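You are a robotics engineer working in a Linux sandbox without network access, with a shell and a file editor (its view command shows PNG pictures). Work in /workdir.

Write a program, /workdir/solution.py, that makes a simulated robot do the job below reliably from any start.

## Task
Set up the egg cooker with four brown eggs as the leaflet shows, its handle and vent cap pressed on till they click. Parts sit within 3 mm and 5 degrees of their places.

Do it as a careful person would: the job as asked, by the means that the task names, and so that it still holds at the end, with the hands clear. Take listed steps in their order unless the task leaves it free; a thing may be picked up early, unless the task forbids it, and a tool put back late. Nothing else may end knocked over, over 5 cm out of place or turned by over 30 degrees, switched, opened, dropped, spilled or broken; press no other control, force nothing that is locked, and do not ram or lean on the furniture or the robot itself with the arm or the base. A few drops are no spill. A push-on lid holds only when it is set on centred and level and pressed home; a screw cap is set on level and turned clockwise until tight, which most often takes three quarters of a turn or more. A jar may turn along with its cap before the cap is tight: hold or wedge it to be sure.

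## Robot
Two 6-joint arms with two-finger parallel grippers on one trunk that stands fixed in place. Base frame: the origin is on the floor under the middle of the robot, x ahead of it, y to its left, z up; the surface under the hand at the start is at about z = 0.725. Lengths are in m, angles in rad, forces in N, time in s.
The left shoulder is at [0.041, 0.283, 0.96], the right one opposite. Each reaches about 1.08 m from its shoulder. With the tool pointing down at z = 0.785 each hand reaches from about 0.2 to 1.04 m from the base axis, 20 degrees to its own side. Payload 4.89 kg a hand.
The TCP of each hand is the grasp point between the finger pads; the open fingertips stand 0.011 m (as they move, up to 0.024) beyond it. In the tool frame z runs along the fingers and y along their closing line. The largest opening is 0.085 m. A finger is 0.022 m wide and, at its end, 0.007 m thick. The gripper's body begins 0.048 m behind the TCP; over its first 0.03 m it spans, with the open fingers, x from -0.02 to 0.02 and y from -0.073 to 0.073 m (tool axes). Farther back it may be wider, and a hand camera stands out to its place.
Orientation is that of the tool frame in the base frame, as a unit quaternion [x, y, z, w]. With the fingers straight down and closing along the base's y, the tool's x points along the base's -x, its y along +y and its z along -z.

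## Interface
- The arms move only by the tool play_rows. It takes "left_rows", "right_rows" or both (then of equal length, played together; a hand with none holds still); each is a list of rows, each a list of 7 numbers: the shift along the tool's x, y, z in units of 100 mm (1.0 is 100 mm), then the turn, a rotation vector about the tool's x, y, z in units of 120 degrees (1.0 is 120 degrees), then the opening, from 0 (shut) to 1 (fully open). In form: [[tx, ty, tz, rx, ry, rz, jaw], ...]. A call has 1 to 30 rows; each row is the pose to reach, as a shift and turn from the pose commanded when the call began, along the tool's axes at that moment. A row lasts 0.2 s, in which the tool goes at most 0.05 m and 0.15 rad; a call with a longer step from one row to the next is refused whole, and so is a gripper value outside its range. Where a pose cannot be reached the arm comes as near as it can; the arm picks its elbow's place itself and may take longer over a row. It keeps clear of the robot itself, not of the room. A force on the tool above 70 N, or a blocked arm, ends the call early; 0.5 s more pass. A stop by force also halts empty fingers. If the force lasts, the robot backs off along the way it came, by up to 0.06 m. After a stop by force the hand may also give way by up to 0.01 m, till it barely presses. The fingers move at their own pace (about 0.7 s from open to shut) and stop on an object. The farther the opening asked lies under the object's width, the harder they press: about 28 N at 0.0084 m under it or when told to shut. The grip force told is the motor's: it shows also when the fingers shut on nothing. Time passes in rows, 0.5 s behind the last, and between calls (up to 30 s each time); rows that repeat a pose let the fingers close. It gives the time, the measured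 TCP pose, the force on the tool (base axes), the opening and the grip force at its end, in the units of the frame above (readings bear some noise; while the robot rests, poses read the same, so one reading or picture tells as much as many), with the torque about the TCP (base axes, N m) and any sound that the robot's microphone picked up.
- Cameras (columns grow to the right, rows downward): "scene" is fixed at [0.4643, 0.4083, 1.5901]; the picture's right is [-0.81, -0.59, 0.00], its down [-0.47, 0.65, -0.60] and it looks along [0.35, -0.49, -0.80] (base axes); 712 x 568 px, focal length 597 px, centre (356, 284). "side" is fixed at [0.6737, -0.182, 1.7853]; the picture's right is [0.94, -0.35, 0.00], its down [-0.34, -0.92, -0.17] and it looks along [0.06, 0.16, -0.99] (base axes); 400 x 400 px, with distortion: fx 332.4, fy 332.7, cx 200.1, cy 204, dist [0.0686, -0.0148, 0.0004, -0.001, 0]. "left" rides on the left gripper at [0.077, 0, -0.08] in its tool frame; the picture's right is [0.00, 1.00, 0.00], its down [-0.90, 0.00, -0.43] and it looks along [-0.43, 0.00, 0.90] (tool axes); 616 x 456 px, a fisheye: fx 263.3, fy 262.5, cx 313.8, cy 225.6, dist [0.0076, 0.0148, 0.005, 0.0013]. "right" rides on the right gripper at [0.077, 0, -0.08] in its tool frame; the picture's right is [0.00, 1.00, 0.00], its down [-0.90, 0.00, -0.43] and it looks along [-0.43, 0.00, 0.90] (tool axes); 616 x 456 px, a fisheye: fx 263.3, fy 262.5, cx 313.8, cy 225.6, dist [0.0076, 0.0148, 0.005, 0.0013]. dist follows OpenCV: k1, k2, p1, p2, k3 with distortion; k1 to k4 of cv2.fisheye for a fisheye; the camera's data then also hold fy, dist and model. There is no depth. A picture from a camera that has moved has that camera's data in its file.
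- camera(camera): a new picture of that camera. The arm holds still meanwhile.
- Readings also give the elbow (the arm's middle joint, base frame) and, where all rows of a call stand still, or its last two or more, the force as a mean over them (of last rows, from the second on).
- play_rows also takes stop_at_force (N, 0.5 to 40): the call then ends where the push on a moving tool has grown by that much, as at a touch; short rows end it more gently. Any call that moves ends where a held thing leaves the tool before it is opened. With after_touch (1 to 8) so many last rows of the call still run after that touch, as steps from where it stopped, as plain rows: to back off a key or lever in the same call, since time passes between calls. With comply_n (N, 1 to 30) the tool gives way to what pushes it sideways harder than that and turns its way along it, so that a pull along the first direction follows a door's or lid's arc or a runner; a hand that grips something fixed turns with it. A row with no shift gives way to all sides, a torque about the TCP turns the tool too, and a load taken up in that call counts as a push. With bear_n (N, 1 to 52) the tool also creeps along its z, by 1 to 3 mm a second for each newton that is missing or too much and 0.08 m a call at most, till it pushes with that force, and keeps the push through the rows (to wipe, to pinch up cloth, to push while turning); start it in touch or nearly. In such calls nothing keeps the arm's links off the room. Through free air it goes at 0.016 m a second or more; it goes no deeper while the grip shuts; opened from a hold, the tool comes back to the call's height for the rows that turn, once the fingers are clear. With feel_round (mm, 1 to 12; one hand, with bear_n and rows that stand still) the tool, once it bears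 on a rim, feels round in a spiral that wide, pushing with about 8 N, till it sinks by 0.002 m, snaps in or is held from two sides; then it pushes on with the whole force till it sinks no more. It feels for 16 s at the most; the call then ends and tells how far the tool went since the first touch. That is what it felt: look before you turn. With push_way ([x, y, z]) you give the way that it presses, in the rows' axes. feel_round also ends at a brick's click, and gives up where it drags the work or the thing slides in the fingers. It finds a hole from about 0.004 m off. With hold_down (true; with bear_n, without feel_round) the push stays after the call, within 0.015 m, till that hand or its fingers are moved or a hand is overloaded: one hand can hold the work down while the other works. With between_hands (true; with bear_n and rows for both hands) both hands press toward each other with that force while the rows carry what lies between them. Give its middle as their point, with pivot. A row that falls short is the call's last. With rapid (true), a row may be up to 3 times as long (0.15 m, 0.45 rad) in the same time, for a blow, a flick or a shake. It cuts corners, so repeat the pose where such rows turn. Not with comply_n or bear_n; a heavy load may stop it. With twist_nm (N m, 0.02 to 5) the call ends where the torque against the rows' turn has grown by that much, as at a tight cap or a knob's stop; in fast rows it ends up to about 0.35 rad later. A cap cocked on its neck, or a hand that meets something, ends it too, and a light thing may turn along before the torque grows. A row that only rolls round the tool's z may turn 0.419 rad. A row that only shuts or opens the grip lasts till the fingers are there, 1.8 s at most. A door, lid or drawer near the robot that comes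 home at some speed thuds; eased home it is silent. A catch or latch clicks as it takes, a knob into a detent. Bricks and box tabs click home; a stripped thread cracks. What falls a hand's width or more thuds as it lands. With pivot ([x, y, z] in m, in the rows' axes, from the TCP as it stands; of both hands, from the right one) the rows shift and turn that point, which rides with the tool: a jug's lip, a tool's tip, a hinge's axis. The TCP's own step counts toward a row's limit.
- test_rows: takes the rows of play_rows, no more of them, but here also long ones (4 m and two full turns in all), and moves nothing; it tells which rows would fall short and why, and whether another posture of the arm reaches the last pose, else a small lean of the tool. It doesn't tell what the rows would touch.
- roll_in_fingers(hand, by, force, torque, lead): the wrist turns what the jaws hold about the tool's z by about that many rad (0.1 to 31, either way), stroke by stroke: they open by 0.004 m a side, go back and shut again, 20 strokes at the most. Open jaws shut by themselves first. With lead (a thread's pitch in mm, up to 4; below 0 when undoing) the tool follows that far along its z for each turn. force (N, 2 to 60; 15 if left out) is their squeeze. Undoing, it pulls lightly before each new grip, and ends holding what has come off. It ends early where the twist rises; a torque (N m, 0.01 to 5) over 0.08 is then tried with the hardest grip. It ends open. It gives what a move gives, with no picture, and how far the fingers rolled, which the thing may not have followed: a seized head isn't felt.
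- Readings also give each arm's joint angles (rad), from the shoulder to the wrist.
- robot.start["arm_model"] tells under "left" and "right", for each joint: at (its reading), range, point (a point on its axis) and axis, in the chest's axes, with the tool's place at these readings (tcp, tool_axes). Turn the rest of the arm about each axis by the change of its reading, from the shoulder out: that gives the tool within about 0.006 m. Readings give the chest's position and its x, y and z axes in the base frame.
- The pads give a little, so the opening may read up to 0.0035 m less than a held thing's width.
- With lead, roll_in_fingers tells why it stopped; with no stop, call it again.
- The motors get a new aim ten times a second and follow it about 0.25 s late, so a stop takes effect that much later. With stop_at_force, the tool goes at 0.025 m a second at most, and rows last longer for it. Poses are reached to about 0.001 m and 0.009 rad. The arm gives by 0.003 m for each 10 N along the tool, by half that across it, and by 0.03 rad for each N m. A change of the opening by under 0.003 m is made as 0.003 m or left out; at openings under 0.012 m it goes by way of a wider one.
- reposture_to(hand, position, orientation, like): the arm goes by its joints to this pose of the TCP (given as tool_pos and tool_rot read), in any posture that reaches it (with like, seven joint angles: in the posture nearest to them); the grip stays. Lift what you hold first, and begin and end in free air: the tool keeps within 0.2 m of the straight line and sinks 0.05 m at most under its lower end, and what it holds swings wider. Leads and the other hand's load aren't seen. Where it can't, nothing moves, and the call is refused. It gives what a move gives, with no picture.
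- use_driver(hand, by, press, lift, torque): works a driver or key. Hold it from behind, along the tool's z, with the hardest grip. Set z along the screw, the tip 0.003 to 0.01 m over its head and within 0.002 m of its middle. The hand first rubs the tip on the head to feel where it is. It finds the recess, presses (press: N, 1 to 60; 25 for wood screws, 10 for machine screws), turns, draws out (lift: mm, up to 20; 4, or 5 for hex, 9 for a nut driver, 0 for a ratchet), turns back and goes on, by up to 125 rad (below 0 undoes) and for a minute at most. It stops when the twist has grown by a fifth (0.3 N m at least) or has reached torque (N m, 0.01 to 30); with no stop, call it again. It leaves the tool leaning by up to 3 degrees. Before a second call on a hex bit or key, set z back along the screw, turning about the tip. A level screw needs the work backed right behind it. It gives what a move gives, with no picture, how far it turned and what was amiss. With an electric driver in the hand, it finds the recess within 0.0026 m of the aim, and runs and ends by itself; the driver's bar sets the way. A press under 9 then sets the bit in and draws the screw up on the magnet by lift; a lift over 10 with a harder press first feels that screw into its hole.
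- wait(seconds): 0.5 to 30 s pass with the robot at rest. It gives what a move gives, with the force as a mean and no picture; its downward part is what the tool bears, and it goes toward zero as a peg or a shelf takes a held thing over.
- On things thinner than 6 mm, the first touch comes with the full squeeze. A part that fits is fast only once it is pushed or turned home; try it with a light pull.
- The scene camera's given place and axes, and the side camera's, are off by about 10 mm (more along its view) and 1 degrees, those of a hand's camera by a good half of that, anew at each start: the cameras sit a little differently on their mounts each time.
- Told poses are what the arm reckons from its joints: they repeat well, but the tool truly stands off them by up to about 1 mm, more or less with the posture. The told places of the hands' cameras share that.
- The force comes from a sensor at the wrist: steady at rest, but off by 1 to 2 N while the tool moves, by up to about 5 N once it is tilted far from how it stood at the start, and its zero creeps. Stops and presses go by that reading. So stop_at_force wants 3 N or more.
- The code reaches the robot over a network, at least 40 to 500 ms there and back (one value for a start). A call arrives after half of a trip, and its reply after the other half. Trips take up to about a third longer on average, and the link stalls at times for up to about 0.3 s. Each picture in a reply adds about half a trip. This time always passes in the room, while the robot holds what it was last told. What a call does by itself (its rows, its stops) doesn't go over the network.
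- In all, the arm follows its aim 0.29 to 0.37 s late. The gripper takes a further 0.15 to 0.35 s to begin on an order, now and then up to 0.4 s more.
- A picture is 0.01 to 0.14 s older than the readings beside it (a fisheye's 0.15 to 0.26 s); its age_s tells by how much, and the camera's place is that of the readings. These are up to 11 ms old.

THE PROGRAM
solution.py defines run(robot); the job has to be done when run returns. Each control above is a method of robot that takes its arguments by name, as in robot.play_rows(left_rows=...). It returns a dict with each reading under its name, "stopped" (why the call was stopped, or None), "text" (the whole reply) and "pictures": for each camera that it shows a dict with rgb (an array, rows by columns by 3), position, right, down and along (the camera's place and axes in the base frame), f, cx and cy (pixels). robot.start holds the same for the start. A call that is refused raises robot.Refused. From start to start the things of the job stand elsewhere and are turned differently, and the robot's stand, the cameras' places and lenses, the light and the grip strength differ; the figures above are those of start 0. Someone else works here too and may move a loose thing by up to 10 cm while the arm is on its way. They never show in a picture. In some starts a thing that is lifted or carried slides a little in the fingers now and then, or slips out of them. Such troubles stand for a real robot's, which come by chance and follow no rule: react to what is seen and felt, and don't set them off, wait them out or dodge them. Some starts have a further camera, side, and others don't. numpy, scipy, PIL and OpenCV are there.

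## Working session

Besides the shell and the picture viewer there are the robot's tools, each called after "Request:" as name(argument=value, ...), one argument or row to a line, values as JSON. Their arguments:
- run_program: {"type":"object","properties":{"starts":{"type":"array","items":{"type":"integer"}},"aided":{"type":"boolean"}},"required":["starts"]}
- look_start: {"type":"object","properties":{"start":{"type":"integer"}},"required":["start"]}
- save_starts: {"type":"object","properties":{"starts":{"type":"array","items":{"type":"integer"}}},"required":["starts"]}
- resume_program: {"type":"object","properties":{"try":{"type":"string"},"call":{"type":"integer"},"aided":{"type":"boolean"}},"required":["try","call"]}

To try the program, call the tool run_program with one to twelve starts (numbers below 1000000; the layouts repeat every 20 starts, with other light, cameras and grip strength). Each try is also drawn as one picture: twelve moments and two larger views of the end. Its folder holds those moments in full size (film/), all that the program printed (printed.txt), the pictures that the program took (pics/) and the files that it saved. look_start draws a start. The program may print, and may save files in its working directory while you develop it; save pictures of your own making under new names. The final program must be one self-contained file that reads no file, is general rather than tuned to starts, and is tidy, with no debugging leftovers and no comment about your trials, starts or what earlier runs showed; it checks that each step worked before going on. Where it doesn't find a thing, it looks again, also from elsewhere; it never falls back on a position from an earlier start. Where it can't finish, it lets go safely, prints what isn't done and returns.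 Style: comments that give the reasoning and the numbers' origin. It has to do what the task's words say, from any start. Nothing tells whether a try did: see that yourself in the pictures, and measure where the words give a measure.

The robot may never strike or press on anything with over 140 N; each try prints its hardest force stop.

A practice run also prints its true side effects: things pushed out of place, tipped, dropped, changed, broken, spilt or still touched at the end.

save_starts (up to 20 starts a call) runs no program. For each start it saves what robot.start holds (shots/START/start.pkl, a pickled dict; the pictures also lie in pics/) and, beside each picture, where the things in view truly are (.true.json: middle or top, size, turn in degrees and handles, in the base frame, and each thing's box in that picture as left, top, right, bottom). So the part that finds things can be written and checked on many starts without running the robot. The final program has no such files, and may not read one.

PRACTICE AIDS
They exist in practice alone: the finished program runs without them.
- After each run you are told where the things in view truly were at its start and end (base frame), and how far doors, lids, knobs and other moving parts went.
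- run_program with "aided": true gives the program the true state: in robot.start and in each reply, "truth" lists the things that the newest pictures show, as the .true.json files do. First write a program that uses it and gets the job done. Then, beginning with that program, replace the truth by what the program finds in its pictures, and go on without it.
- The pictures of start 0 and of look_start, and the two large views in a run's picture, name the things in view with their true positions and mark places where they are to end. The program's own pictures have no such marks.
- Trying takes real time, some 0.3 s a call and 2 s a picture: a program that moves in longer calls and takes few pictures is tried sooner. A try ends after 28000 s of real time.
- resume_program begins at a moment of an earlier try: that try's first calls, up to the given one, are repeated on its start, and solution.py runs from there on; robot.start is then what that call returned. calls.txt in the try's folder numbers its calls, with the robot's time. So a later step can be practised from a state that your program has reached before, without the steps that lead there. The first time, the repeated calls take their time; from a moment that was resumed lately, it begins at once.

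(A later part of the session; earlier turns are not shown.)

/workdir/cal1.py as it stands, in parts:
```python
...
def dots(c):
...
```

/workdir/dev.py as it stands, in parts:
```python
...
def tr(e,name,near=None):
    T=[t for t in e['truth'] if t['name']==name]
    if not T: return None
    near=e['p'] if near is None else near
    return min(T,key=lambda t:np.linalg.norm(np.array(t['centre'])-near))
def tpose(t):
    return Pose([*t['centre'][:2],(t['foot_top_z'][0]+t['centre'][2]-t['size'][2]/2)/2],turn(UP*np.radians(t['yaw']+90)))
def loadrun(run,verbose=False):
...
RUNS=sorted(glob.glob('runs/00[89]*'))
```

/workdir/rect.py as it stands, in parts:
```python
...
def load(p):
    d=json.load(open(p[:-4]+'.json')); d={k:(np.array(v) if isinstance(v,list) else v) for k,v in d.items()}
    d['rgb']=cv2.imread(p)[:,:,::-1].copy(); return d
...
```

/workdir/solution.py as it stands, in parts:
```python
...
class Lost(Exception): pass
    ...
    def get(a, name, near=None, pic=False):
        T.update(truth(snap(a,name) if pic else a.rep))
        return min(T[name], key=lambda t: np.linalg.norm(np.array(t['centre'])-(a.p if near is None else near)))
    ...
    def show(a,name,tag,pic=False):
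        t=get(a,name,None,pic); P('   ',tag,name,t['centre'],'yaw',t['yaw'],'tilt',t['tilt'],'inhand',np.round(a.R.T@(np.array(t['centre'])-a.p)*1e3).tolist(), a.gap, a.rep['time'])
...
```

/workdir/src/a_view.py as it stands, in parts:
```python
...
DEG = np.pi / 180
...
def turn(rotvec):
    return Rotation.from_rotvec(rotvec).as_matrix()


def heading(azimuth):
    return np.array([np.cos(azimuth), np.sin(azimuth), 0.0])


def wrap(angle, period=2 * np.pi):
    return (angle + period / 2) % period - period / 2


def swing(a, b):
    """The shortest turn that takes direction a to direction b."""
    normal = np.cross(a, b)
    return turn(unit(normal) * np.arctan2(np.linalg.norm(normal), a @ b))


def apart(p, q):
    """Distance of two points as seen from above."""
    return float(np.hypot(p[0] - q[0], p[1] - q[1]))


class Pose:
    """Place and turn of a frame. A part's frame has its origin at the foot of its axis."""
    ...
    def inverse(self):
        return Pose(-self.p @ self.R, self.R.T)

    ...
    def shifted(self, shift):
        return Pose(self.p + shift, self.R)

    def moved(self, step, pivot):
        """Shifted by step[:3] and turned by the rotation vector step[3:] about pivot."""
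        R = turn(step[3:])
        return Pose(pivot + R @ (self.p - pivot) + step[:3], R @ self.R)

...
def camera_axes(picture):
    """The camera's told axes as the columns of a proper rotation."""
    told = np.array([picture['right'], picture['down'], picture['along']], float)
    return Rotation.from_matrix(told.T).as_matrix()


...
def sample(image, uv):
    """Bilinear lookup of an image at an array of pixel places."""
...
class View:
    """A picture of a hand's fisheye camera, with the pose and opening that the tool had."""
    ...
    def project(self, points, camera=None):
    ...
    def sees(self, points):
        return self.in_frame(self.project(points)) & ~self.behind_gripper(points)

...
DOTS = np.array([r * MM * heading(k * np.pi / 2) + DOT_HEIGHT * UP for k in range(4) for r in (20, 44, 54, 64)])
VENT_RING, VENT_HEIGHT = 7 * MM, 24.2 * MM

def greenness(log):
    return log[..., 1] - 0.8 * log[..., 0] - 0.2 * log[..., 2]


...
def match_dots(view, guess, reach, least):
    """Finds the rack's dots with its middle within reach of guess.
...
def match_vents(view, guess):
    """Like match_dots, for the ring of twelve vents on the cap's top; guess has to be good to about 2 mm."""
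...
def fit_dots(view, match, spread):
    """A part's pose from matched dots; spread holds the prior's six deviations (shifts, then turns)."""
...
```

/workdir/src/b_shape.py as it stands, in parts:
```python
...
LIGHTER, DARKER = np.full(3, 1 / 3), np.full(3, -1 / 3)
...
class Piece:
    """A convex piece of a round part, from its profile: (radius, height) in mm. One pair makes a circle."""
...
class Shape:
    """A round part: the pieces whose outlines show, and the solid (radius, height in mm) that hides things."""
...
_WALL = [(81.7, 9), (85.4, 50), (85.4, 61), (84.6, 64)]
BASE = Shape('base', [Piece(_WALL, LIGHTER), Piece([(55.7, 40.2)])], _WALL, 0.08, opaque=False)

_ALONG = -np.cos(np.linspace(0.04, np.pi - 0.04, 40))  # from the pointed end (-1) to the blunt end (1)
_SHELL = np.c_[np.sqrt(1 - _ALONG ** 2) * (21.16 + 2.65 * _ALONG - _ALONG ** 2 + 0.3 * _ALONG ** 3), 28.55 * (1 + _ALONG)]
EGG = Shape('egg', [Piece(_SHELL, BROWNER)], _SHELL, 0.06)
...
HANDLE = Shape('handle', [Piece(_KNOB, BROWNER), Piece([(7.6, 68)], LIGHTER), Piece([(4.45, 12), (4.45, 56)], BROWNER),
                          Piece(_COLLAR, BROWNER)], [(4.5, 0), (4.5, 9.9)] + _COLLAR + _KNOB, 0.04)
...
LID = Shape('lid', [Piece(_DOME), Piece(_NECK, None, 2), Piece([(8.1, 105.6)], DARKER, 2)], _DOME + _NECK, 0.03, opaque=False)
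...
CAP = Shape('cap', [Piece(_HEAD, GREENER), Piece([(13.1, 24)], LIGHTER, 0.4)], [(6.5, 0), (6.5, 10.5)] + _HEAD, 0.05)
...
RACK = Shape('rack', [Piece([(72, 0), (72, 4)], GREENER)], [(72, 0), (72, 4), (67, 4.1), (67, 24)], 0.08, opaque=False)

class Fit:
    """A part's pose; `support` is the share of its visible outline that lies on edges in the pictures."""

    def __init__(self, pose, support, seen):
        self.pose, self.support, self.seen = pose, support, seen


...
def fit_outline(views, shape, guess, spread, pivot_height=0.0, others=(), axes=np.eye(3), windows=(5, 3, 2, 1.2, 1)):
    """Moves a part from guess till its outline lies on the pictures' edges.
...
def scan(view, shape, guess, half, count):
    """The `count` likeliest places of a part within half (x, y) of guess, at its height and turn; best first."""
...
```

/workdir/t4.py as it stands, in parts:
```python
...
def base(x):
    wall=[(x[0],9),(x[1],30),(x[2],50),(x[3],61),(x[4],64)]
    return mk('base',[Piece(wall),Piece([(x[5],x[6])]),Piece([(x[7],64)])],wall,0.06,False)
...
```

```bash
cd /workdir && sed -i 's/(21.16 + 2.65 \* _ALONG - _ALONG \*\* 2 + 0.3 \* _ALONG \*\* 3), 28.55/np.polyval([-1.85, -0.3, 2.66, 21.21], _ALONG), 28.58/' src/b_shape.py && sed -i 's/7 \* MM, 24.2 \* MM/7 * MM, 24.4 * MM/' src/a_view.py && grep -n "_SHELL =" src/b_shape.py && python3 - <<'E'
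import pickle
s=pickle.load(open('shots/3/start.pkl','rb')); m=s['arm_model']; print(type(m), {k:type(v) for k,v in m.items()}); print(str(m['left'])[:700]); print(s['chest position'],s['chest axes'])
E
cat > t9.py <<'E'
from shapes import *
STAND=np.array([3e-3,3e-3,2e-4,1e-4,1e-4,1e-4])
R={}
for run in RUNS:
    V=loadrun(run)
    for i,v in enumerate(V):
        if i<6: continue
        for nm,sh in (('egg rack',RACK),('dome lid',LID),('steam vent cap',CAP),('brown egg',EGG),('rack handle',HANDLE)):
            for k in (1,2):
                if V[i-k].e['tag']=='pre '+nm and v.gap<0.045:
                    b=tpose(tr(v.e,'egg cooker base')); b.p[2]=0.725; held=tpose(tr(v.e,nm))
                    oth=[(sh,held)] if nm!='dome lid' else []
                    r=fit_outline([v],BASE_RIM,b.shifted([.002,-.001,0]),STAND,others=oth); row=[*(r.pose.p-b.p)[:2]*1e3,r.support,r.seen]
                    if nm in('brown egg','rack handle','dome lid'):
                        t=tpose(tr(v.e,'egg rack')); m=match_dots(v,t,0.02,5); p=fit_dots(v,m,np.array([.005,.005,.001,.002,.002,.1]))
                        row+=[*(p.p-t.p)*1e3,(p.yaw-t.yaw)/DEG,len(m[1])] if p else [np.nan]*5
                    R.setdefault((nm,k),[]).append(row)
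for k,r in R.items(): print(k,len(r),np.isnan(r).sum(0)[-1],'\n  mean',np.nanmean(r,0),'\n  sd  ',np.nanstd(r,0),'\n  min ',np.nanmin(r,0),'\n  max ',np.nanmax(r,0))
E
python3 - <<'E'
s=open('/workdir/src/b_shape.py').read()
s=s.replace("_WALL, 0.08, opaque=False)\n","_WALL, 0.08, opaque=False)\nBASE_RIM = Shape('base', [Piece(_WALL, LIGHTER)], _WALL, 0.08, opaque=False)  # the rack covers the heating plate\n")
open('/workdir/src/b_shape.py','w').write(s)
E
python3 t9.py
```

```text
87:_SHELL = np.c_[np.sqrt(1 - _ALONG ** 2) * np.polyval([-1.85, -0.3, 2.66, 21.21], _ALONG), 28.58 * (1 + _ALONG)]
<class 'dict'> {'left': <class 'dict'>, 'right': <class 'dict'>}
{'at': [0.25744, 0.15027, 0.0, 1.78163, 1.93156, 1.57132, 0.25848], 'range': [[-2.96706, 2.96706], [-1.65806, 1.95477], [0.0, 0.0], [0.03491, 2.86234], [-1.15192, 4.76475], [-2.96706, 2.96706], [-3.05433, 3.05433]], 'point': [[0.06, 0.42, 0.0], [0.0249, 0.2865, 0.0], [0.0249, 0.2865, 0.0], [0.1197, 0.397, 0.4202], [0.4744, 0.3037, 0.2817], [0.442, 0.1809, 0.2817], [0.5387, 0.1555, 0.1817]], 'axis': [[0.0, 0.0, -1.0], [0.2545, 0.9671, 0.0], [0.0, 0.0, 0.0], [0.2545, 0.9671, 0.0], [-0.2545, -0.9671, 0.0], [0.9671, -0.2545, -0.0003], [0.0002, -0.0005, 1.0]], 'slides': [False, False, False, False, False, False, False], 'tcp': [0.5387, 0.1555, 0.0396], 'tool_axes': [[-1.0, -0.0012, 0.0002], [-0.0
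[-0.0002, 0.0001, 0.96] [[1.0, 0.0, 0.0], [0.0, 1.0, 0.0], [0.0, 0.0, 1.0]]
('egg rack', 1) 22 0 
  mean [0.18 0.05 0.94 0.49] 
  sd   [0.42 0.51 0.06 0.02] 
  min  [-0.45 -0.99  0.77  0.45] 
  max  [0.94 1.53 1.   0.53]
('egg rack', 2) 22 0 
  mean [0.12 0.03 0.97 0.57] 
  sd   [0.43 0.42 0.03 0.02] 
  min  [-0.47 -0.66  0.91  0.53] 
  max  [1.02 1.24 1.   0.59]
('rack handle', 1) 22 0 
  mean [ 0.44 -0.11  1.    0.77 -0.01 -0.08 -0.03  0.02 12.55] 
  sd   [0.52 0.61 0.   0.03 0.45 0.6  0.18 0.49 0.72] 
  min  [-0.82 -0.99  0.98  0.73 -0.84 -1.21 -0.3  -0.69 12.  ] 
  max  [ 1.19  1.58  1.    0.84  0.86  1.13  0.37  1.37 14.  ]
('rack handle', 2) 22 0 
  mean [ 0.43 -0.13  1.    0.76  0.   -0.1   0.05  0.02 12.09] 
  sd   [0.51 0.6  0.   0.02 0.43 0.53 0.17 0.49 0.67] 
  min  [-0.57 -1.04  0.99  0.71 -0.8  -1.22 -0.22 -0.61 11.  ] 
  max  [ 1.33  1.47  1.    0.79  0.79  1.08  0.35  1.41 13.  ]
('brown egg', 1) 86 1 
  mean [-0.26 -0.33  0.84  0.79  0.05 -0.03  0.06  0.   10.89] 
  sd   [0.83 0.84 0.16 0.13 0.49 0.5  0.25 0.35 4.13] 
  min  [-2.76 -2.22  0.62  0.48 -1.3  -1.07 -1.04 -1.03  6.  ] 
  max  [ 1.41  2.05  1.    0.97  1.26  1.44  0.66  0.81 16.  ]
('brown egg', 2) 85 41 
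  mean [-0.33  0.03  0.74  0.71  0.05  0.07  0.02  0.07 14.95] 
  sd   [0.69 0.74 0.22 0.08 0.48 0.57 0.26 0.37 1.72] 
  min  [-2.01 -1.64  0.44  0.57 -0.92 -1.32 -0.7  -1.01  5.  ] 
  max  [ 1.26  1.7   1.    0.82  0.96  1.81  0.6   0.78 16.  ]
('dome lid', 1) 20 16 
  mean [ 0.24 -0.07  0.9   1.    0.22  0.9   0.18 -0.17  8.75] 
  sd   [0.83 0.95 0.07 0.   1.26 0.33 0.42 0.34 3.34] 
  min  [-1.53 -1.5   0.72  0.99 -1.3   0.35 -0.45 -0.49  5.  ] 
  max  [ 2.53  1.68  1.    1.    2.04  1.23  0.75  0.35 14.  ]
('dome lid', 2) 18 17 
  mean [ 0.26 -0.19  0.74  0.88 -0.87  0.61 -0.68 -0.45 11.  ] 
  sd   [0.42 0.66 0.05 0.03 0.   0.   0.   0.   0.  ] 
  min  [-0.68 -1.16  0.65  0.87 -0.87  0.61 -0.68 -0.45 11.  ] 
  max  [ 0.85  1.34  0.82  1.   -0.87  0.61 -0.68 -0.45 11.  ]
('steam vent cap', 1) 17 0 
  mean [ 0.32 -0.21  0.85  0.79] 
  sd   [0.51 0.55 0.07 0.06] 
  min  [-0.83 -1.02  0.66  0.76] 
  max  [1.01 1.01 0.95 1.  ]
('steam vent cap', 2) 17 0 
  mean [ 0.25 -0.19  0.85  0.79] 
  sd   [0.49 0.61 0.07 0.05] 
  min  [-1.09 -1.17  0.66  0.76] 
  max  [0.89 1.09 0.95 1.  ]
```

```bash
cd /workdir && cat > src/c_hand.py <<'E'


# ---------------------------------------------------------------- hands

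class Setback(Exception):
    """An attempt went wrong. The step starts again by looking at how things stand."""


class Unfinished(Exception):
    """The job can't be taken further."""


def pointing_down(yaw=0.0, lean=0.0):
    """Tool turn with the fingers down; the camera is on the side opposite `yaw`, and lean swings the fingers that way."""
    return turn(UP * yaw) @ turn([0, -lean, 0]) @ np.diag([-1.0, 1, -1])


class Hand:
    """One arm with its gripper and camera, commanded in poses of the base frame."""

    FULL_OPENING = 85 * MM

    def __init__(self, robot, side):
        self.robot, self.side = robot, side
        self.read(robot.start)
        self.aim, self.opening, self.held_gap = self.tool, self.FULL_OPENING, None
        picture = robot.start['pictures'][side]
        self.told_mount = self.mount = self.tool.inverse() @ Pose(picture['position'], camera_axes(picture))
        self.calibrated = False
        chest = Pose(robot.start['chest position'], np.array(robot.start['chest axes']).T)
        self.shoulder = chest(robot.start['arm_model'][side]['point'][0])

    def read(self, reply):
        side = self.side
        self.tool = Pose(reply[side + '_tool_pos'], Rotation.from_quat(reply[side + '_tool_rot']).as_matrix())
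        self.gap, self.force = reply[side + '_finger_gap'], np.array(reply[side + '_ft_force'])
        self.reply = reply

    @property
    def yaw(self):
        closing = self.aim.R[:, 1]
        return float(np.arctan2(-closing[0], closing[1]))

    def within_reach(self, point, radius=0.87):
        """The point, drawn in towards the shoulder if need be. Fingers down, the arm reaches 0.885 m at z = 0.97."""
        shrink = min(1.0, radius / apart(point, self.shoulder))
        return np.r_[self.shoulder[:2] + (np.array(point[:2]) - self.shoulder[:2]) * shrink, point[2]]

    def rows_to(self, goal, step):
        """Rows along the straight way from the commanded pose to goal, within the limits of 50 mm and 0.15 rad."""
        way = self.aim.inverse() @ goal
        twist = Rotation.from_matrix(way.R).as_rotvec()
        count = int(np.ceil(max(1e-6, np.linalg.norm(way.p) / step, np.linalg.norm(twist) / 0.14)))
        whole = np.r_[way.p / 0.1, twist / (120 * DEG)]
        return [[*map(float, whole * k / count), self.opening / self.FULL_OPENING] for k in range(1, count + 1)]

    def can_reach(self, goal):
        if apart(goal.p, self.shoulder) < 0.86:
            return True
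        reply = self.robot.test_rows(**{self.side + '_rows': self.rows_to(goal, 4.0)[-1:]})
        return 'every row is in reach' in reply['text']

    def play(self, rows, **options):
        """Plays rows and keeps track of the commanded pose. True if the call was stopped early."""
        self.read(self.robot.play_rows(**{self.side + '_rows': rows}, **options))
        last = np.array(rows[-1])
        self.aim = self.aim @ Pose(last[:3] * 0.1, turn(last[3:6] * 120 * DEG))
        stopped = bool(self.reply['stopped'])
        # After a stop, a press or a pose out of reach, the robot goes on from where it is. Otherwise the
        # reading is the commanded pose give or take 0.5 mm, and taking in a third of the difference ends any drift.
        error = np.r_[self.tool.p - self.aim.p, Rotation.from_matrix(self.tool.R @ self.aim.R.T).as_rotvec()]
        lost_track = stopped or 'bear_n' in options or np.linalg.norm(error[:3]) > 3 * MM
        self.aim = self.aim.moved(error * (1 if lost_track else 1 / 3), self.aim.p)
        if self.held_gap and ('left the tool' in self.reply['text'] or self.gap < self.held_gap - 2.8 * MM):
            self.held_gap = None
            raise Setback('it slipped out of the fingers')
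        return stopped

    def move(self, point=None, R=None, opening=None, step=0.04, guard=None):
        """Goes straight to a pose and lets the arm settle. With a guard (N), True if a touch ended the move."""
        goal = Pose(self.aim.p if point is None else point, self.aim.R if R is None else R)
        self.opening = self.opening if opening is None else opening
        options = {'stop_at_force': guard} if guard else {}
        while True:
            rows = self.rows_to(goal, step)
            # One more row at the goal: the arm lags by 0.37 s, and a picture may be 0.26 s old.
            if self.play((rows + rows[-1:])[:30], **options):
                if guard:
                    return True
                raise Setback('the hand met something on its way')
            if len(rows) < 30:
                return False

    def rise(self, height, **options):
        if height > self.aim.p[2] + MM:
            self.move([*self.aim.p[:2], height], **options)

    def set_fingers(self, opening):
        self.opening = opening
        self.play(self.rows_to(self.aim, 1.0))

    def let_go(self, opening):
        self.held_gap = None
        self.set_fingers(opening)

    def look(self):
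        picture = self.robot.camera(camera=self.side)['pictures'][self.side]
        # The camera's axes are told with one more digit than the tool's quaternion.
        tool = Pose(self.tool.p, camera_axes(picture) @ self.told_mount.R.T)
        return View(picture, tool, self.mount, self.gap)
E
cat > src/d_job.py <<'E'


# ---------------------------------------------------------------- the parts

TABLE = 0.725  # from the task's text
BOARD = TABLE + 8 * MM  # the prep boards' top
RACK_SEAT, LID_SEAT = 50 * MM, 56 * MM  # the base's two ledges, over its foot
HANDLE_SEAT, EGG_SEAT = 14 * MM, 5.4 * MM  # the feet of handle and egg, over the rack's foot
CAP_SEAT = 98 * MM  # the cap's foot, over the lid's foot
CUP_RING = 44.5 * MM  # the cups lie on this circle, midway between the rows of dots
EGG_PIVOT = 21 * MM  # an egg rocks in its conical cup about this point of its axis

# Priors for the fits: deviations of three shifts and three turns.
STANDING = np.array([3 * MM, 3 * MM, 0.3 * MM, 1e-4, 1e-4, 1e-4])
ANY_HEIGHT = np.array([3 * MM, 3 * MM, 5 * MM, 1e-4, 1e-4, 1e-4])
LEANING = np.array([3 * MM, 3 * MM, 3 * MM, 6 * DEG, 6 * DEG, 1e-4])
IN_CUP = np.array([0.3 * MM, 0.3 * MM, 0.8 * MM, 8 * DEG, 8 * DEG, 1e-4])
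IN_FINGERS = np.array([3 * MM, 0.6 * MM, 3 * MM, 1 * DEG, 5 * DEG, 1e-4])  # in tool axes: the pads fix y and the roll
ANY_YAW = np.array([0, 0, 0, 0, 0, 10 * DEG])


class Part:
    """How a part is recognised and handled. Lengths in mm."""

    def __init__(self, shape, rests, grip, width, opening, squeeze, entry, score, support):
        self.shape, self.name = shape, shape.name
        self.rests = rests  # z of its foot where it is laid out
        self.grip = grip * MM  # the TCP's height over the foot, with the fingertips 2 to 3 mm clear of what is below
        self.width, self.opening, self.squeeze = width * MM, opening * MM, squeeze * MM
        self.entry = entry * MM  # at this height over its place it is still clear of the rim that takes it
        self.score, self.support = score, support  # least values of scan and fit; clutter stays below them


RACK_PART = Part(RACK, BOARD, grip=31, width=18, opening=26, squeeze=0, entry=18, score=0.35, support=None)
HANDLE_PART = Part(HANDLE, BOARD + 2 * MM, grip=74, width=19, opening=40, squeeze=0, entry=15, score=0.2, support=0.55)
# An egg is squeezed 4 mm under its width only: about half the gripper's force.
EGG_PART = Part(EGG, BOARD + 5.3 * MM, grip=44, width=41.5, opening=56, squeeze=37, entry=14, score=0.4, support=0.65)
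LID_PART = Part(LID, BOARD, grip=116, width=24.8, opening=50, squeeze=0, entry=13, score=0.3, support=0.6)
CAP_PART = Part(CAP, BOARD, grip=33.5, width=32, opening=50, squeeze=0, entry=14, score=0.4, support=0.4)


def see(part, views, guess, spread, axes=np.eye(3), others=()):
    """A part's pose near guess, or None if the pictures don't show it there."""
    if part is RACK_PART:
        return fit_dots(views[-1], match_dots(views[-1], guess, 0.015, 5), spread + ANY_YAW)
    middle = min(part.grip, part.shape.height) - 0.012  # where the pads hold it
    fit = fit_outline(views, part.shape, guess, spread, middle, others, axes)
    if fit.support < part.support or fit.seen < 0.35:
        return None
    if part is CAP_PART:
        return fit_dots(views[-1], match_vents(views[-1], fit.pose), np.maximum(spread, LEANING / 2) + ANY_YAW)
    return fit.pose


def button_azimuth(view, base):
    """Where round the base's wall its green button is, or None. The wall is unrolled from the picture."""
    towards = view.camera.p - base.p
    azimuths = np.arctan2(towards[1], towards[0]) + np.arange(-60, 60.1, 0.5) * DEG
    wall = np.array([[base.p + 84 * MM * heading(a) + h * UP for a in azimuths] for h in np.arange(10, 31) * MM])
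    green = greenness(sample(view.log, view.project(wall)))
    green = np.clip(green - np.median(green) - 0.08, 0, None) * view.sees(wall)
    column = green.sum(0)
    # The button is 16 mm wide: 11 degrees, or 22 columns.
    middle = int(np.argmax(ndimage.uniform_filter1d(column, 22)))
    near = slice(max(middle - 16, 0), middle + 17)
    if np.count_nonzero(green[:, near]) < 80 or not view.sees(wall[10, near]).all():
        return None
    return float(np.average(azimuths[near], weights=np.count_nonzero(green[:, near], 0)))


# ---------------------------------------------------------------- the job

class Job:
    def __init__(self, robot):
        self.left, self.right = Hand(robot, 'left'), Hand(robot, 'right')
        self.seen = {}  # where each part was last seen in this run
        self.base = self.rack = self.lid = None  # the cooker as last seen
        self.button = None  # (azimuth, where the base stood when it was read)
        self.top = BOARD + LID.height  # of the tallest thing in the working area

    # ------------------------------------------------------------ getting about

    def go(self, hand, point, R, opening=None):
        """Takes an empty hand to a pose: up, across at a height clear of everything, and down under guard."""
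        level = self.top + 0.036  # fingertips reach 24 mm beyond the TCP
        point = np.array(point, float)
        if apart(point, hand.aim.p) > 0.02:
            hand.rise(level)
            hand.move([*point[:2], max(level, point[2])], R, opening)
        if point[2] >= level:
            hand.move(point, R, opening)
        elif hand.move(point, R, opening, step=0.01, guard=5):
            hand.move(hand.aim.p + 0.03 * UP)
            raise Setback('the hand touched something on its way down')

    def look_from(self, hand, point, yaw=0.0, opening=None):
        self.go(hand, hand.within_reach(point), pointing_down(yaw), opening)
        return hand.look()

    def park(self, hand):
        """Back over the table's near edge, on the hand's own side, where the other arm has room."""
        point = hand.shoulder * [1, 0.8, 0] + [0.5, 0, TABLE + 0.25]
        if apart(point, hand.aim.p) > 0.02 or hand.aim.p[2] < point[2] - 0.02:
            self.go(hand, point, pointing_down())

    def take_turn(self, hand):
        self.park(self.right if hand is self.left else self.left)
        return hand

    def lookouts(self, hand, last):
        """Pictures to search in: from over the last sighting, then from all over the hand's half of the table."""
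        if last is not None:
            yield self.look_from(hand, [*last.p[:2], TABLE + 0.2], 0, hand.FULL_OPENING)
        side = np.sign(hand.shoulder[1])
        for x, y, yaw in ((0.8, 0.22, 0), (0.8, 0.03, 0), (0.7, 0.35, -1.2), (0.68, 0.1, 1.2), (0.85, 0.38, 0)):
            yield self.look_from(hand, [x, side * y, TABLE + 0.23], side * yaw, hand.FULL_OPENING)

    @staticmethod
    def candidates(view, shape, height, least, count=4):
        """Likely places of a part that stands upright at that height, in the patch of table under the camera."""
        under = view.camera.p + 0.06 * view.tool.R[:, 0] * -1
        return [pose for pose, score in scan(view, shape, Pose([*under[:2], height]), (0.19, 0.22), count)
                if score > least]

    # ------------------------------------------------------------ finding things

    def calibrate(self, hand, rack):
        """Finds how the hand's camera really sits (it is off by up to 15 mm), using the rack's dots."""
        views = [self.look_from(hand, rack.p + height * UP, yaw, hand.FULL_OPENING)
                 for yaw, height in ((0.9, 0.115), (-0.9, 0.1), (0, 0.085))]
        result = calibrate(views, hand.told_mount, rack)
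        if result is None:
            raise Setback("the camera's views of the rack don't agree")
        hand.mount, hand.calibrated = result[0], True
        return result[1]

    def find_rack(self, hand):
        for view in self.lookouts(hand, self.seen.get('rack')):
            for guess in self.candidates(view, RACK, BOARD, RACK_PART.score, 2):
                close = self.look_from(hand, guess.p + 0.115 * UP)
                match = match_dots(close, guess, 0.1, 9)
                if match is None:
                    continue
                self.seen['rack'] = match[0]
                rack = fit_dots(close, match, LEANING * 2 + ANY_YAW) if hand.calibrated else self.calibrate(hand, match[0])
                if rack is not None:
                    self.seen['rack'] = rack
                    return rack
        raise Unfinished("the rack can't be found")

    def inspect(self, hand, part, guess):
        """A close look from two sides at a part thought to stand near guess. Its pose, or None."""
        over = guess.p + (part.grip + 0.05) * UP
        first = self.look_from(hand, over, 0.8 * np.sign(hand.shoulder[1]), part.opening + 0.02)
        second = self.look_from(hand, over, 0, part.opening + 0.02)
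        for rough, score in scan(second, part.shape, guess, (0.015, 0.015), 2):
            pose = see(part, [second], rough, ANY_HEIGHT)
            pose = pose and see(part, [first, second], pose, LEANING)
            if pose:
                return pose
        return None

    def find(self, hand, part, wanted=lambda pose: True):
        """A loose part's pose. A part that is moved between two looks is searched for once more."""
        for _ in range(2):
            for view in self.lookouts(hand, self.seen.get(part.name)):
                for guess in filter(wanted, self.candidates(view, part.shape, part.rests, part.score, 8)[:6]):
                    pose = self.inspect(hand, part, guess)
                    if pose and wanted(pose):
                        self.seen[part.name] = pose
                        return pose
        raise Unfinished(f"the {part.name} can't be found standing anywhere")

    def see_base(self, view, shape=BASE_RIM, others=(), search=False):
        """Updates the base's place from a picture. False if it isn't in view where expected (or, searching, at all)."""
        guesses = [self.base] if not search else self.candidates(view, shape, TABLE, 0.2, 3)
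        for guess in guesses:
            fit = fit_outline([view], shape, guess, STANDING, others=others)
            if fit.support > 0.68 and fit.seen > 0.35:
                self.base = fit.pose
                return True
        return False

    def find_base(self, hand, shape):
        if self.base and self.see_base(self.look_from(hand, self.base.p + 0.16 * UP, 0, hand.FULL_OPENING), shape):
            return
        for view in self.lookouts(hand, self.base):
            for guess in self.candidates(view, shape, TABLE, 0.3, 2):
                if self.see_base(self.look_from(hand, guess.p + 0.16 * UP), shape, search=True):
                    return
        raise Unfinished("the cooker's base can't be found")

    def read_button(self, hand):
        """The direction of the base's front, which the leaflet shows in line with a row of the rack's dots."""
        if self.button and apart(self.button[1].p, self.base.p) < 2.5 * MM:
            return self.button[0]
        sides = [0, 55 * DEG, -55 * DEG]
        while sides:
            yaw = sides.pop(0)
            view = self.look_from(hand, self.base.p - 0.12 * heading(yaw) + 0.15 * UP, yaw, hand.FULL_OPENING)
            azimuth = button_azimuth(view, self.base)
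            if azimuth is not None:
                self.button = azimuth, self.base
                return azimuth
        raise Setback("the base's button isn't to be seen")

    def see_rack(self, view, reach=0.015):
        """Updates the pose of the rack in the base from a picture. False if too few of its dots show."""
        guess = self.rack or self.base.shifted(RACK_SEAT * UP)
        level = Pose([*guess.p[:2], TABLE + RACK_SEAT], turn(UP * guess.yaw))
        match = match_dots(view, level, reach, 5 if reach < 0.02 else 8)
        # With few dots in sight, height and tilt can't be told from the place, so they are taken as known.
        many = match is not None and len(match[1]) >= 10
        rack = fit_dots(view, match, (LEANING if many else STANDING) + ANY_YAW)
        if rack is None:
            return False
        if apart(rack.p, self.base.p) > 4 * MM:
            self.base = Pose([*rack.p[:2], TABLE])
        self.rack = rack
        return True

    def find_cooker(self, hand):
        """Looks down on the base with the rack in it. False if the rack isn't there."""
        for attempt in range(2):
            view = self.look_from(hand, [*self.base.p[:2], TABLE + 0.17], 0, hand.FULL_OPENING)
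            if self.see_rack(view) and self.see_base(view):
                return True
            if attempt == 0:
                self.find_base(hand, BASE_RIM)
        return False

    # ------------------------------------------------------------ picking up and setting down

    def pick(self, hand, part, pose, yaw, lift, raised=0.0):
        """Takes a part, last seen at pose, and lifts its foot to z = lift. Gives its pose in the tool frame."""
        upright = pose.tilt < 2.5 * DEG  # less is within the error of the fit
        axis = UP if upright else pose.axis
        for lean in np.arange(0, 25, 8) * DEG:  # leaning the fingers outward gains reach
            R = swing(UP, axis) @ pointing_down(yaw, lean)
            if hand.can_reach(Pose([*pose.p[:2], lift + part.grip], R)):
                break
        else:
            raise Unfinished(f'the {part.name} is out of reach')

        def grasp_point(p):
            return p.at(part.grip - 0.012 + raised) - 0.012 * R[:, 2]

        # The part may be moved at any time, so it is checked just above it and again with the fingers round it.
        self.go(hand, grasp_point(pose) - 0.036 * R[:, 2], R, part.opening)
        for height in (0.036, 0):
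            again = see(part, [hand.look()], pose, STANDING)
            if again is None or apart(again.p, pose.p) > 5 * MM:
                raise Setback(f'the {part.name} is no longer where it was seen')
            pose = again
            off_centre = apart(grasp_point(pose), hand.tool.p) > 1.5 * MM
            if (height or off_centre) and hand.move(grasp_point(pose), step=0.005, guard=4):
                raise Setback(f'a finger touched something beside the {part.name}')
        hand.set_fingers(part.squeeze)
        if abs(hand.gap - part.width) > 2.8 * MM:
            raise Setback(f'the fingers shut at {hand.gap / MM:.0f} mm, which is not the width of the {part.name}')
        hand.held_gap, self.seen[part.name] = hand.gap, pose
        held = hand.tool.inverse() @ pose
        held = held.shifted([0, -held.at(part.grip - 0.012)[1], 0])  # the fingers centre what they shut on
        hand.move(hand.aim.p + 0.02 * axis, step=0.005)  # straight out of its holder first
        hand.rise(lift + hand.tool.p[2] - (hand.tool @ held).p[2], step=0.012)
        return held

    def check_hold(self, part, view, held):
        """The part's pose in the tool frame as the picture shows it now; it may have slid since the last look."""
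        guess = view.tool @ held
        pose = see(part, [view], guess, LEANING if part is RACK_PART else IN_FINGERS, view.tool.R)
        for x, z in ((0, -1), (0, 1), (1, 0), (-1, 0)):
            if pose is None:
                pose = see(part, [view], guess.shifted(view.tool.R @ [x, 0, z] * 5 * MM), IN_FINGERS * 1.5, view.tool.R)
        return held if pose is None else view.tool.inverse() @ pose

    @staticmethod
    def tool_for(hand, part, held, place, yaw):
        """The tool pose that puts the held part upright with its foot at place."""
        R = pointing_down(yaw)
        # An egg's lean in the fingers is told only to about 2 degrees, the other parts' to half a degree.
        if Pose(place, R @ held.R).tilt > (4 if part is EGG_PART else 1.2) * DEG:
            R = swing(R @ held.axis, UP) @ R
        level = EGG_PIVOT if part is EGG_PART else 0.0  # the part of it that has to be centred
        return place + level * UP - R @ held.at(level), R

    def set_down(self, hand, part, held, target, refresh):
        """Carries a held part to its place and lowers it till it touches there.

        target(held) gives the place of its foot and the tool's yaw; refresh(view, held) updates what that rests on
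        and is False if the picture doesn't show it.
        """
        carry = (hand.tool @ held).p[2]

        def over(height):
            place, yaw = target(held)
            return self.tool_for(hand, part, held, np.r_[place[:2], height], yaw)

        for attempt in range(4):
            for _ in range(4):
                aimed = over(carry)
                hand.move(*aimed, step=0.03)
                view = hand.look()
                held = self.check_hold(part, view, held)
                if not refresh(view, held):
                    self.search_while_holding(hand, part, held)
                elif apart(over(carry)[0], aimed[0]) < 0.01:
                    break
            else:
                raise Setback(f"the {part.name}'s place isn't to be seen")
            seat = target(held)[0][2]
            if apart(over(carry)[0], hand.aim.p) > 2 * MM:
                hand.move(*over(carry))
            if not hand.move(*over(seat + part.entry), step=0.01, guard=4):
                view, before = hand.look(), target(held)[0]
                held = self.check_hold(part, view, held)
                # An egg hides most dots from this close; there the look from above has to do.
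                if (refresh(view, held) or part is EGG_PART) and apart(target(held)[0], before) < 3 * MM:
                    hand.move(*over(seat + part.entry - 3 * MM))
                    touched = hand.move(*over(seat - 5 * MM), step=0.002, guard=3.5)
                    held = self.check_hold(part, hand.look(), held)
                    if touched and (hand.tool @ held).p[2] < seat + 4 * MM:
                        return held
            hand.rise(carry + hand.tool.p[2] - (hand.tool @ held).p[2], step=0.01)
        raise Setback(f"the {part.name} doesn't go into its place")

    def search_while_holding(self, hand, part, held):
        """Looks for a base that was moved, from places where the load doesn't hide it."""
        side = np.sign(hand.shoulder[1])
        for shift in ([0, 0, 0], [0.02, 0.14 * side, 0], [-0.1, 0.05 * side, 0]):
            if any(shift):
                hand.move(hand.within_reach(np.r_[(self.base.p + shift)[:2], hand.aim.p[2]]), step=0.03)
            view, old = hand.look(), self.base
            if self.see_base(view, others=[(part.shape, view.tool @ held)] * (part is not LID_PART), search=True):
                self.rack = self.rack and self.rack.shifted(self.base.p - old.p)
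                self.lid = self.lid and self.lid.shifted(self.base.p - old.p)
                return

    def press_home(self, hand, part):
        """Presses straight down, harder each time, till the click is heard. Push fits take 6 to 30 N."""
        for force in (14, 22, 30, 36):
            hand.play(hand.rows_to(hand.aim, 1.0) * 5, bear_n=force)
            if any(line.startswith('heard') and ('snap' in line or 'click' in line)
                   for line in hand.reply['text'].splitlines()):
                return True
        return False

    @staticmethod
    def release(hand, part, clearance):
        hand.let_go(min(part.opening, part.width + 0.012))
        hand.move(hand.aim.p - clearance * hand.aim.R[:, 2], step=0.015)

    def free_hand(self, hand):
        """After a setback: sets down what the hand still holds where it was taken from, opens, and lifts clear."""
        if hand.held_gap and self.taken_from:
            try:
                hand.rise(self.taken_from[1])
                hand.move([*self.taken_from[0].p[:2], hand.aim.p[2]], self.taken_from[0].R, step=0.03)
                hand.move(self.taken_from[0].p - 0.01 * UP, step=0.005, guard=4)
            except Setback:
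                pass
        hand.let_go(min(max(hand.opening, hand.gap + 0.01), hand.FULL_OPENING))
        hand.rise(self.top + 0.036, step=0.015)

    def transfer(self, hand, part, pose, yaw, lift, target, refresh, raised=0.0):
        held = self.pick(hand, part, pose, yaw, lift, raised)
        self.taken_from = Pose(hand.aim.p - (lift - pose.p[2]) * UP, hand.aim.R), hand.aim.p[2]
        return self.set_down(hand, part, held, target, refresh)

    # ------------------------------------------------------------ the leaflet's steps

    def draw_base_in(self, hand):
        """Slides the base towards the robot, no farther than it takes for the hand to reach the farthest cup."""
        reach = 0.905 - CUP_RING - 5 * MM  # fingers down, the arm reaches 0.905 m at the height eggs are carried
        for _ in range(3):
            self.find_base(hand, BASE if self.rack is None else BASE_RIM)
            if apart(self.base.p, hand.shoulder) < reach + 5 * MM:
                return
            x, y = self.base.p[:2]
            goal = hand.shoulder[0] + np.sqrt(max(reach ** 2 - (y - hand.shoulder[1]) ** 2, 0.3))
            # Shut fingers go inside, 8 mm over the heating plate, and meet the near wall 59 mm from the middle.
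            self.go(hand, [x - 0.035, y, TABLE + 0.1], pointing_down(), 0)
            if not self.see_base(hand.look(), BASE) or apart(self.base.p, (x, y)) > 5 * MM:
                continue
            self.go(hand, [x - 0.035, y, TABLE + 0.072], pointing_down())
            hand.move([goal - 0.059, y, TABLE + 0.072], step=0.005, guard=15)
            hand.move(hand.aim.p + [0.015, 0, 0.005])
            self.base = self.base.shifted([goal - x, 0, 0])
        raise Setback("the base doesn't come within reach")

    def rack_errors(self, hand):
        """How far the rack in the base is off: sideways, in height, in tilt and in turn."""
        front = self.read_button(hand)
        return (apart(self.rack.p, self.base.p), abs(self.rack.p[2] - TABLE - RACK_SEAT), self.rack.tilt,
                abs(wrap(self.rack.yaw - front, np.pi / 2)))

    def put_rack(self, attempt):
        hand = self.take_turn(self.left)
        if self.base is not None and self.rack_tried and self.find_cooker(hand):
            rack, lift = self.rack, TABLE + RACK_SEAT + RACK_PART.entry + 0.004
        else:
            self.rack = None
            rack, lift = self.find_rack(hand), TABLE + 0.082  # 11 mm over the eggs in their tray
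            self.draw_base_in(hand)
        front = self.read_button(hand)

        def target(held):
            rack_yaw = (Pose(UP, pointing_down()) @ held).yaw
            return self.base.at(RACK_SEAT), wrap(front - rack_yaw, np.pi / 2)

        def refresh(view, held):
            return self.see_base(view, others=[(RACK, view.tool @ held)])

        # The fingers close along a row of dots: only there is room for them between the cups.
        self.rack_tried = True
        held = self.transfer(hand, RACK_PART, rack, wrap(rack.yaw, np.pi / 2), lift, target, refresh)
        self.rack = hand.tool @ held
        self.release(hand, RACK_PART, 0.04)
        if not self.find_cooker(hand):
            raise Setback("the rack isn't in the base")
        # About half of what the task allows at first, so that the eggs have room too; later, what it allows.
        limits = (1.8 * MM, 1.5 * MM, 1.5 * DEG, 2.2 * DEG) if attempt < 3 else (2.7 * MM, 2 * MM, 2 * DEG, 4.5 * DEG)
        if np.any(np.array(self.rack_errors(hand)) > limits):
            raise Setback('the rack is off its place')

    def put_handle(self, attempt):
        hand = self.take_turn(self.right)
        if not hand.calibrated:
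            self.find_base(hand, BASE_RIM)
            match = match_dots(hand.look(), Pose(self.base.at(RACK_SEAT), self.rack.R), 0.04, 9)
            if match is None:
                raise Setback("the rack isn't to be seen")
            self.calibrate(hand, match[0])
            self.find_cooker(hand)
        handle = self.find(hand, HANDLE_PART)
        self.transfer(hand, HANDLE_PART, handle, 0, BOARD + LID.height + 0.006,
                      lambda held: (self.rack.at(HANDLE_SEAT), 0), lambda view, held: self.see_rack(view, 0.03))
        clicked = self.press_home(hand, HANDLE_PART)
        if not clicked:
            raise Setback("the handle didn't click")
        self.release(hand, HANDLE_PART, 0.04)
        self.top = TABLE + RACK_SEAT + HANDLE_SEAT + HANDLE.height
        if not self.find_cooker(hand):
            raise Setback("the rack isn't in the base")

    def cup(self, k):
        """Foot of the egg in cup k, and the tool's yaw there: the fingers close round the rack, clear of the handle."""
        azimuth = wrap(self.rack.yaw, np.pi / 2) + (-45, 45, -135, 135)[k] * DEG
        return self.rack.p + CUP_RING * heading(azimuth) + EGG_SEAT * UP, wrap(azimuth, np.pi)

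    def see_egg(self, hand, k):
        """The pose of the egg in cup k, from two slanting views that show its lean; None if there is no egg."""
        foot, yaw = self.cup(k)
        views = []
        for side in (-1, 1):
            across = np.clip(yaw * 0.5 + side * 45 * DEG, -90 * DEG, 90 * DEG)
            views.append(self.look_from(hand, [*(foot - 0.035 * heading(across))[:2], self.top + 0.036], across, hand.FULL_OPENING))
            self.see_rack(views[-1])
        others = [(EGG, Pose(self.cup(j)[0])) for j in self.filled if j != k] + [(HANDLE, Pose(self.rack.at(HANDLE_SEAT)))]
        fit = fit_outline(views, EGG, Pose(self.cup(k)[0]), IN_CUP, EGG_PIVOT, others + [(CUP, Pose(self.cup(k)[0]))],
                          windows=(8, 5, 3, 2, 1.2, 1))
        return fit.pose if fit.support > 0.6 else None

    def put_egg(self, attempt, k):
        hand = self.take_turn(self.left)
        if k == 0 and attempt == 0 or attempt:
            self.find_cooker(hand)

        def target(held):
            return self.cup(k)

        def refresh(view, held):
            return self.see_rack(view)

        egg = self.see_egg(hand, k) if attempt else None
        if egg is None:
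            egg = self.find(hand, EGG_PART, lambda pose: apart(pose.p, self.base.p) > BASE.radius)
            self.transfer(hand, EGG_PART, egg, 0, self.top + 0.006, target, refresh)
        else:
            self.transfer(hand, EGG_PART, egg, self.cup(k)[1], self.cup(k)[0][2] + 0.03, target, refresh,
                          raised=0.02 * np.sin(egg.tilt))
        self.release(hand, EGG_PART, 0.05)
        egg = self.see_egg(hand, k)
        if egg is None or egg.tilt > (3.2 if attempt < 3 else 4.5) * DEG:
            raise Setback("the egg doesn't stand upright in its cup")
        self.filled.append(k)

    def put_lid(self, attempt):
        hand = self.take_turn(self.right)
        self.find_cooker(hand)
        lid = self.find(hand, LID_PART)
        held = self.transfer(hand, LID_PART, lid, 0, self.top + 0.008, lambda held: (self.base.at(LID_SEAT), 0),
                             lambda view, held: self.see_base(view))
        self.lid = hand.tool @ held
        self.release(hand, LID_PART, 0.03)
        self.top = TABLE + LID_SEAT + LID.height
        self.seen['lid'] = self.lid
        views = [self.look_from(hand, [*self.lid.p[:2], self.top + 0.04], yaw, 0.07) for yaw in (-0.8, 0)]
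        self.see_base(views[-1])
        self.lid = see(LID_PART, views, self.lid, LEANING)
        if self.lid is None or np.linalg.norm(self.lid.p - self.base.at(LID_SEAT)) > 2.7 * MM or self.lid.tilt > 2.5 * DEG:
            raise Setback("the lid doesn't sit in the base")

    def put_cap(self, attempt):
        hand = self.take_turn(self.right)
        cap = self.find(hand, CAP_PART, lambda pose: apart(pose.p, self.base.p) > BASE.radius)

        def refresh(view, held):
            old = self.base
            if not self.see_base(view, others=[(CAP, view.tool @ held)]):
                return False
            if apart(old.p, self.base.p) > 1.5 * MM:
                self.lid = self.lid.shifted(self.base.p - old.p)
            return True

        self.transfer(hand, CAP_PART, cap, 0, self.top + 0.012, lambda held: (self.lid.at(CAP_SEAT), 0), refresh)
        if not self.press_home(hand, CAP_PART):
            raise Setback("the cap didn't click")
        self.release(hand, CAP_PART, 0.04)
        self.top = TABLE + LID_SEAT + CAP_SEAT + CAP.height
        view = hand.look()
        self.see_base(view)
        cap = see(CAP_PART, [view], Pose(self.lid.at(CAP_SEAT)), LEANING)
        if cap is None or np.linalg.norm(cap.p - self.base.at(LID_SEAT + CAP_SEAT)) > 3 * MM:
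            raise Unfinished("the cap clicked, but doesn't look to be in its place")

    def run(self):
        self.rack_tried, self.filled, self.taken_from = False, [], None
        steps = [('rack into the base', self.left, self.put_rack), ('handle into the rack', self.right, self.put_handle)]
        steps += [(f'egg {k + 1} into its cup', self.left, lambda attempt, k=k: self.put_egg(attempt, k)) for k in range(4)]
        steps += [('lid onto the base', self.right, self.put_lid), ('vent cap onto the lid', self.right, self.put_cap)]
        try:
            while steps:
                name, hand, step = steps[0]
                for attempt in range(6):
                    try:
                        step(attempt)
                        break
                    except Setback as setback:
                        print(f'{name}: {setback}')
                        self.free_hand(hand)
                else:
                    raise Unfinished('too many setbacks')
                steps.pop(0)
            print('The egg cooker is set up.')
        except Unfinished as reason:
            print(f'Stopped: {reason}. Not done: ' + ', '.join(step[0] for step in steps))
            self.free_hand(steps[0][1])
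        for hand in (self.left, self.right):
            self.park(hand)


def run(robot):
    Job(robot).run()
E
python3 - <<'E'
s=open('/workdir/src/b_shape.py').read()
s=s.replace("\n\n\nclass Fit:","\n# One of the rack's cups, placed by the foot of the egg in it: it hides the egg's lower end.\nCUP = Shape('cup', [], [(12.5, -1.4), (21.5, 18.6)], 0)\n\n\nclass Fit:")
open('/workdir/src/b_shape.py','w').write(s)
E
cat > zdev.py <<'E'


# ======== development shim: logs only; the truth is never used for control
import pickle as _pk, traceback as _tb, time as _tm
_T=open('trace.txt','w'); _LOG=[]; _S={'truth':None,'t':0}
_N={'egg':'brown egg','base':'egg cooker base','handle':'rack handle','cap':'steam vent cap','lid':'dome lid','rack':'egg rack'}
def _P(*a): print(f"{_S['t']:6.1f}",*a,file=_T); _T.flush()
def _f(v,n=1): return '['+' '.join(f'{x:.{n}f}' for x in np.ravel(v))+']'
def _ps(p): return 'None' if p is None else f'{_f(p.p*1e3)} lean{_f(p.axis[:2]/DEG)} yaw {p.yaw/DEG:.1f}'
def _tr(name,p):
    if not _S['truth'] or p is None: return ''
    T=[t for t in _S['truth'] if t['name']==_N[name]]
    if not T: return ''
    t=min(T,key=lambda t:np.linalg.norm(np.array(t['centre'])-p.p)); h={'egg':57.2,'base':64,'handle':68,'cap':24,'lid':106,'rack':24}[name]*MM/2
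    return f"| err{_f((p.at(h)-t['centre'])*1e3)} ttilt {t['tilt']} tyaw {t['yaw']+90:.0f}"
_print=print
def print(*a,**k):
    if 'file' not in k: _P('PRINT',*a)
    _print(*a,**k)
class _Rob:
    def __init__(s,r): s.r=r; s.start=r.start; s.Refused=r.Refused; s.n=0
    def __getattr__(s,n):
        def f(**k):
            rep=getattr(s.r,n)(**k); s.n+=1
            if rep.get('truth'): _S['truth']=rep['truth']
            _S['t']=rep.get('time',_S['t']); _S['n']=s.n
            return rep
        return f
def _wrap(o,n,after,before=None):
    f=o[n] if isinstance(o,dict) else o.__dict__[n]; st=isinstance(f,staticmethod); f=f.__func__ if st else f
    def g(*a,**k):
        if before: before(*a,**k)
        r=f(*a,**k); after(r,*a,**k); return r
    if isinstance(o,dict): o[n]=g
    else: setattr(o,n,staticmethod(g) if st else g)
def _look(v,h):
    v.n=len(_LOG); _LOG.append(dict(tag=_S.get('tag',''),side=h.side,pic=v.picture,p=v.tool.p,R=v.tool.R,mount=(h.mount.p,h.mount.R),truth=_S['truth'],gap=h.gap)); _P(f'  look #{v.n} call {_S["n"]}',h.side,_f(v.tool.p*1e3),f'yaw {h.yaw/DEG:.0f}')
_wrap(Hand,'look',_look)
def _pl(h,rows,**o): _S['aim']=h.aim@Pose(np.array(rows[-1][:3])*0.1)
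def _play(r,h,rows,**o):
    x=[l[:110] for l in h.reply['text'].split('\n') if l.startswith('heard') or 'out of reach' in l]
    _P('    play',h.side[0],len(rows),_f(h.tool.p*1e3),'e',_f((h.tool.p-_S['aim'].p)*1e3),'F',_f(h.force),f'gap {h.gap*1e3:.1f}',o or '','STOP' if r else '',x or '')
_wrap(Hand,'play',_play,_pl)
G=globals()
_wrap(G,'fit_outline',lambda r,v,s,g,*a,**k:_P('    fit',s.name,[w.n for w in v],f'sup {r.support:.2f} seen {r.seen:.2f}',_ps(r.pose),_tr(s.name,r.pose)))
_wrap(G,'fit_dots',lambda r,v,m,s:_P('    dots',v.n,m and len(m[1]),_ps(r),_tr('rack' if m and m[1][0,2]<0.01 else 'cap',r)))
_wrap(G,'scan',lambda r,v,s,*a:_P('    scan',s.name,v.n,*[f'{_f(p.p[:2]*1e3,0)}{c:.2f}' for p,c in r[:5]]))
_wrap(G,'calibrate',lambda r,v,m,k:_P('  calib',r and (_f((r[0].p-m.p)*1e3),_ps(r[1]),_tr('rack',r[1]))))
_wrap(G,'button_azimuth',lambda r,v,b:_P('  button',r and f'{wrap(r-np.pi)/DEG:.1f}',_tr('base',b)))
_wrap(Job,'check_hold',lambda r,j,p,v,h:_P('  HOLD',p.name,'KEPT' if r is h else '',_ps(r),_tr(p.name,v.tool@r)))
_wrap(Job,'set_down',lambda r,j,h,p,hd,t,*a,**k:_P('  DOWN',p.name,'off',_f(((h.tool@r).p-t(r)[0])*1e3),'F',_f(h.force)))
_wrap(Job,'see_egg',lambda r,j,h,k:_P('  EGG',k,r and f'tilt {r.tilt/DEG:.1f}',_tr('egg',r)))
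_wrap(Job,'rack_errors',lambda r,j,h:_P('  RACKERR',_f(np.array(r)/[MM,MM,DEG,DEG])))
def _st(n):
    def b(j,*a): _S['tag']=n; _P('STEP',n,a,'call',_S.get('n'))
    return b
for _n in ('put_rack','put_handle','put_egg','put_lid','put_cap'): _wrap(Job,_n,lambda *a:None,_st(_n))
_run=run
def run(robot):
    try: _run(_Rob(robot))
    except Exception: _P('CRASH',_tb.format_exc()); _print(_tb.format_exc()[-600:])
    finally:
        _P('END cpu',round(_tm.process_time()),'calls',_S.get('n'))
        for e in _LOG: e['pic']=dict(e['pic'],rgb=cv2.imencode('.png',e['pic']['rgb'])[1] if _KEEP else None)
        _pk.dump(_LOG,open('log.pkl','wb'))
_KEEP=False
E
cat > mk.sh <<'E'
#!/bin/bash
cat src/[a-e]_*.py $@ > solution.py && python3 -c "import ast;ast.parse(open('solution.py').read())" && wc -l solution.py
E
chmod +x mk.sh; ./mk.sh zdev.py; df -h /workdir | tail -1; du -sh runs; head -5 runs/009_start21/calls.txt
```

```text
1237 solution.py
/dev/vda        252G  3.0G   79G   4% /
1.5G	runs
1 1.4 s play_rows
2 1.5 s camera
3 4.6 s play_rows
4 4.8 s camera
5 6.1 s play_rows
```

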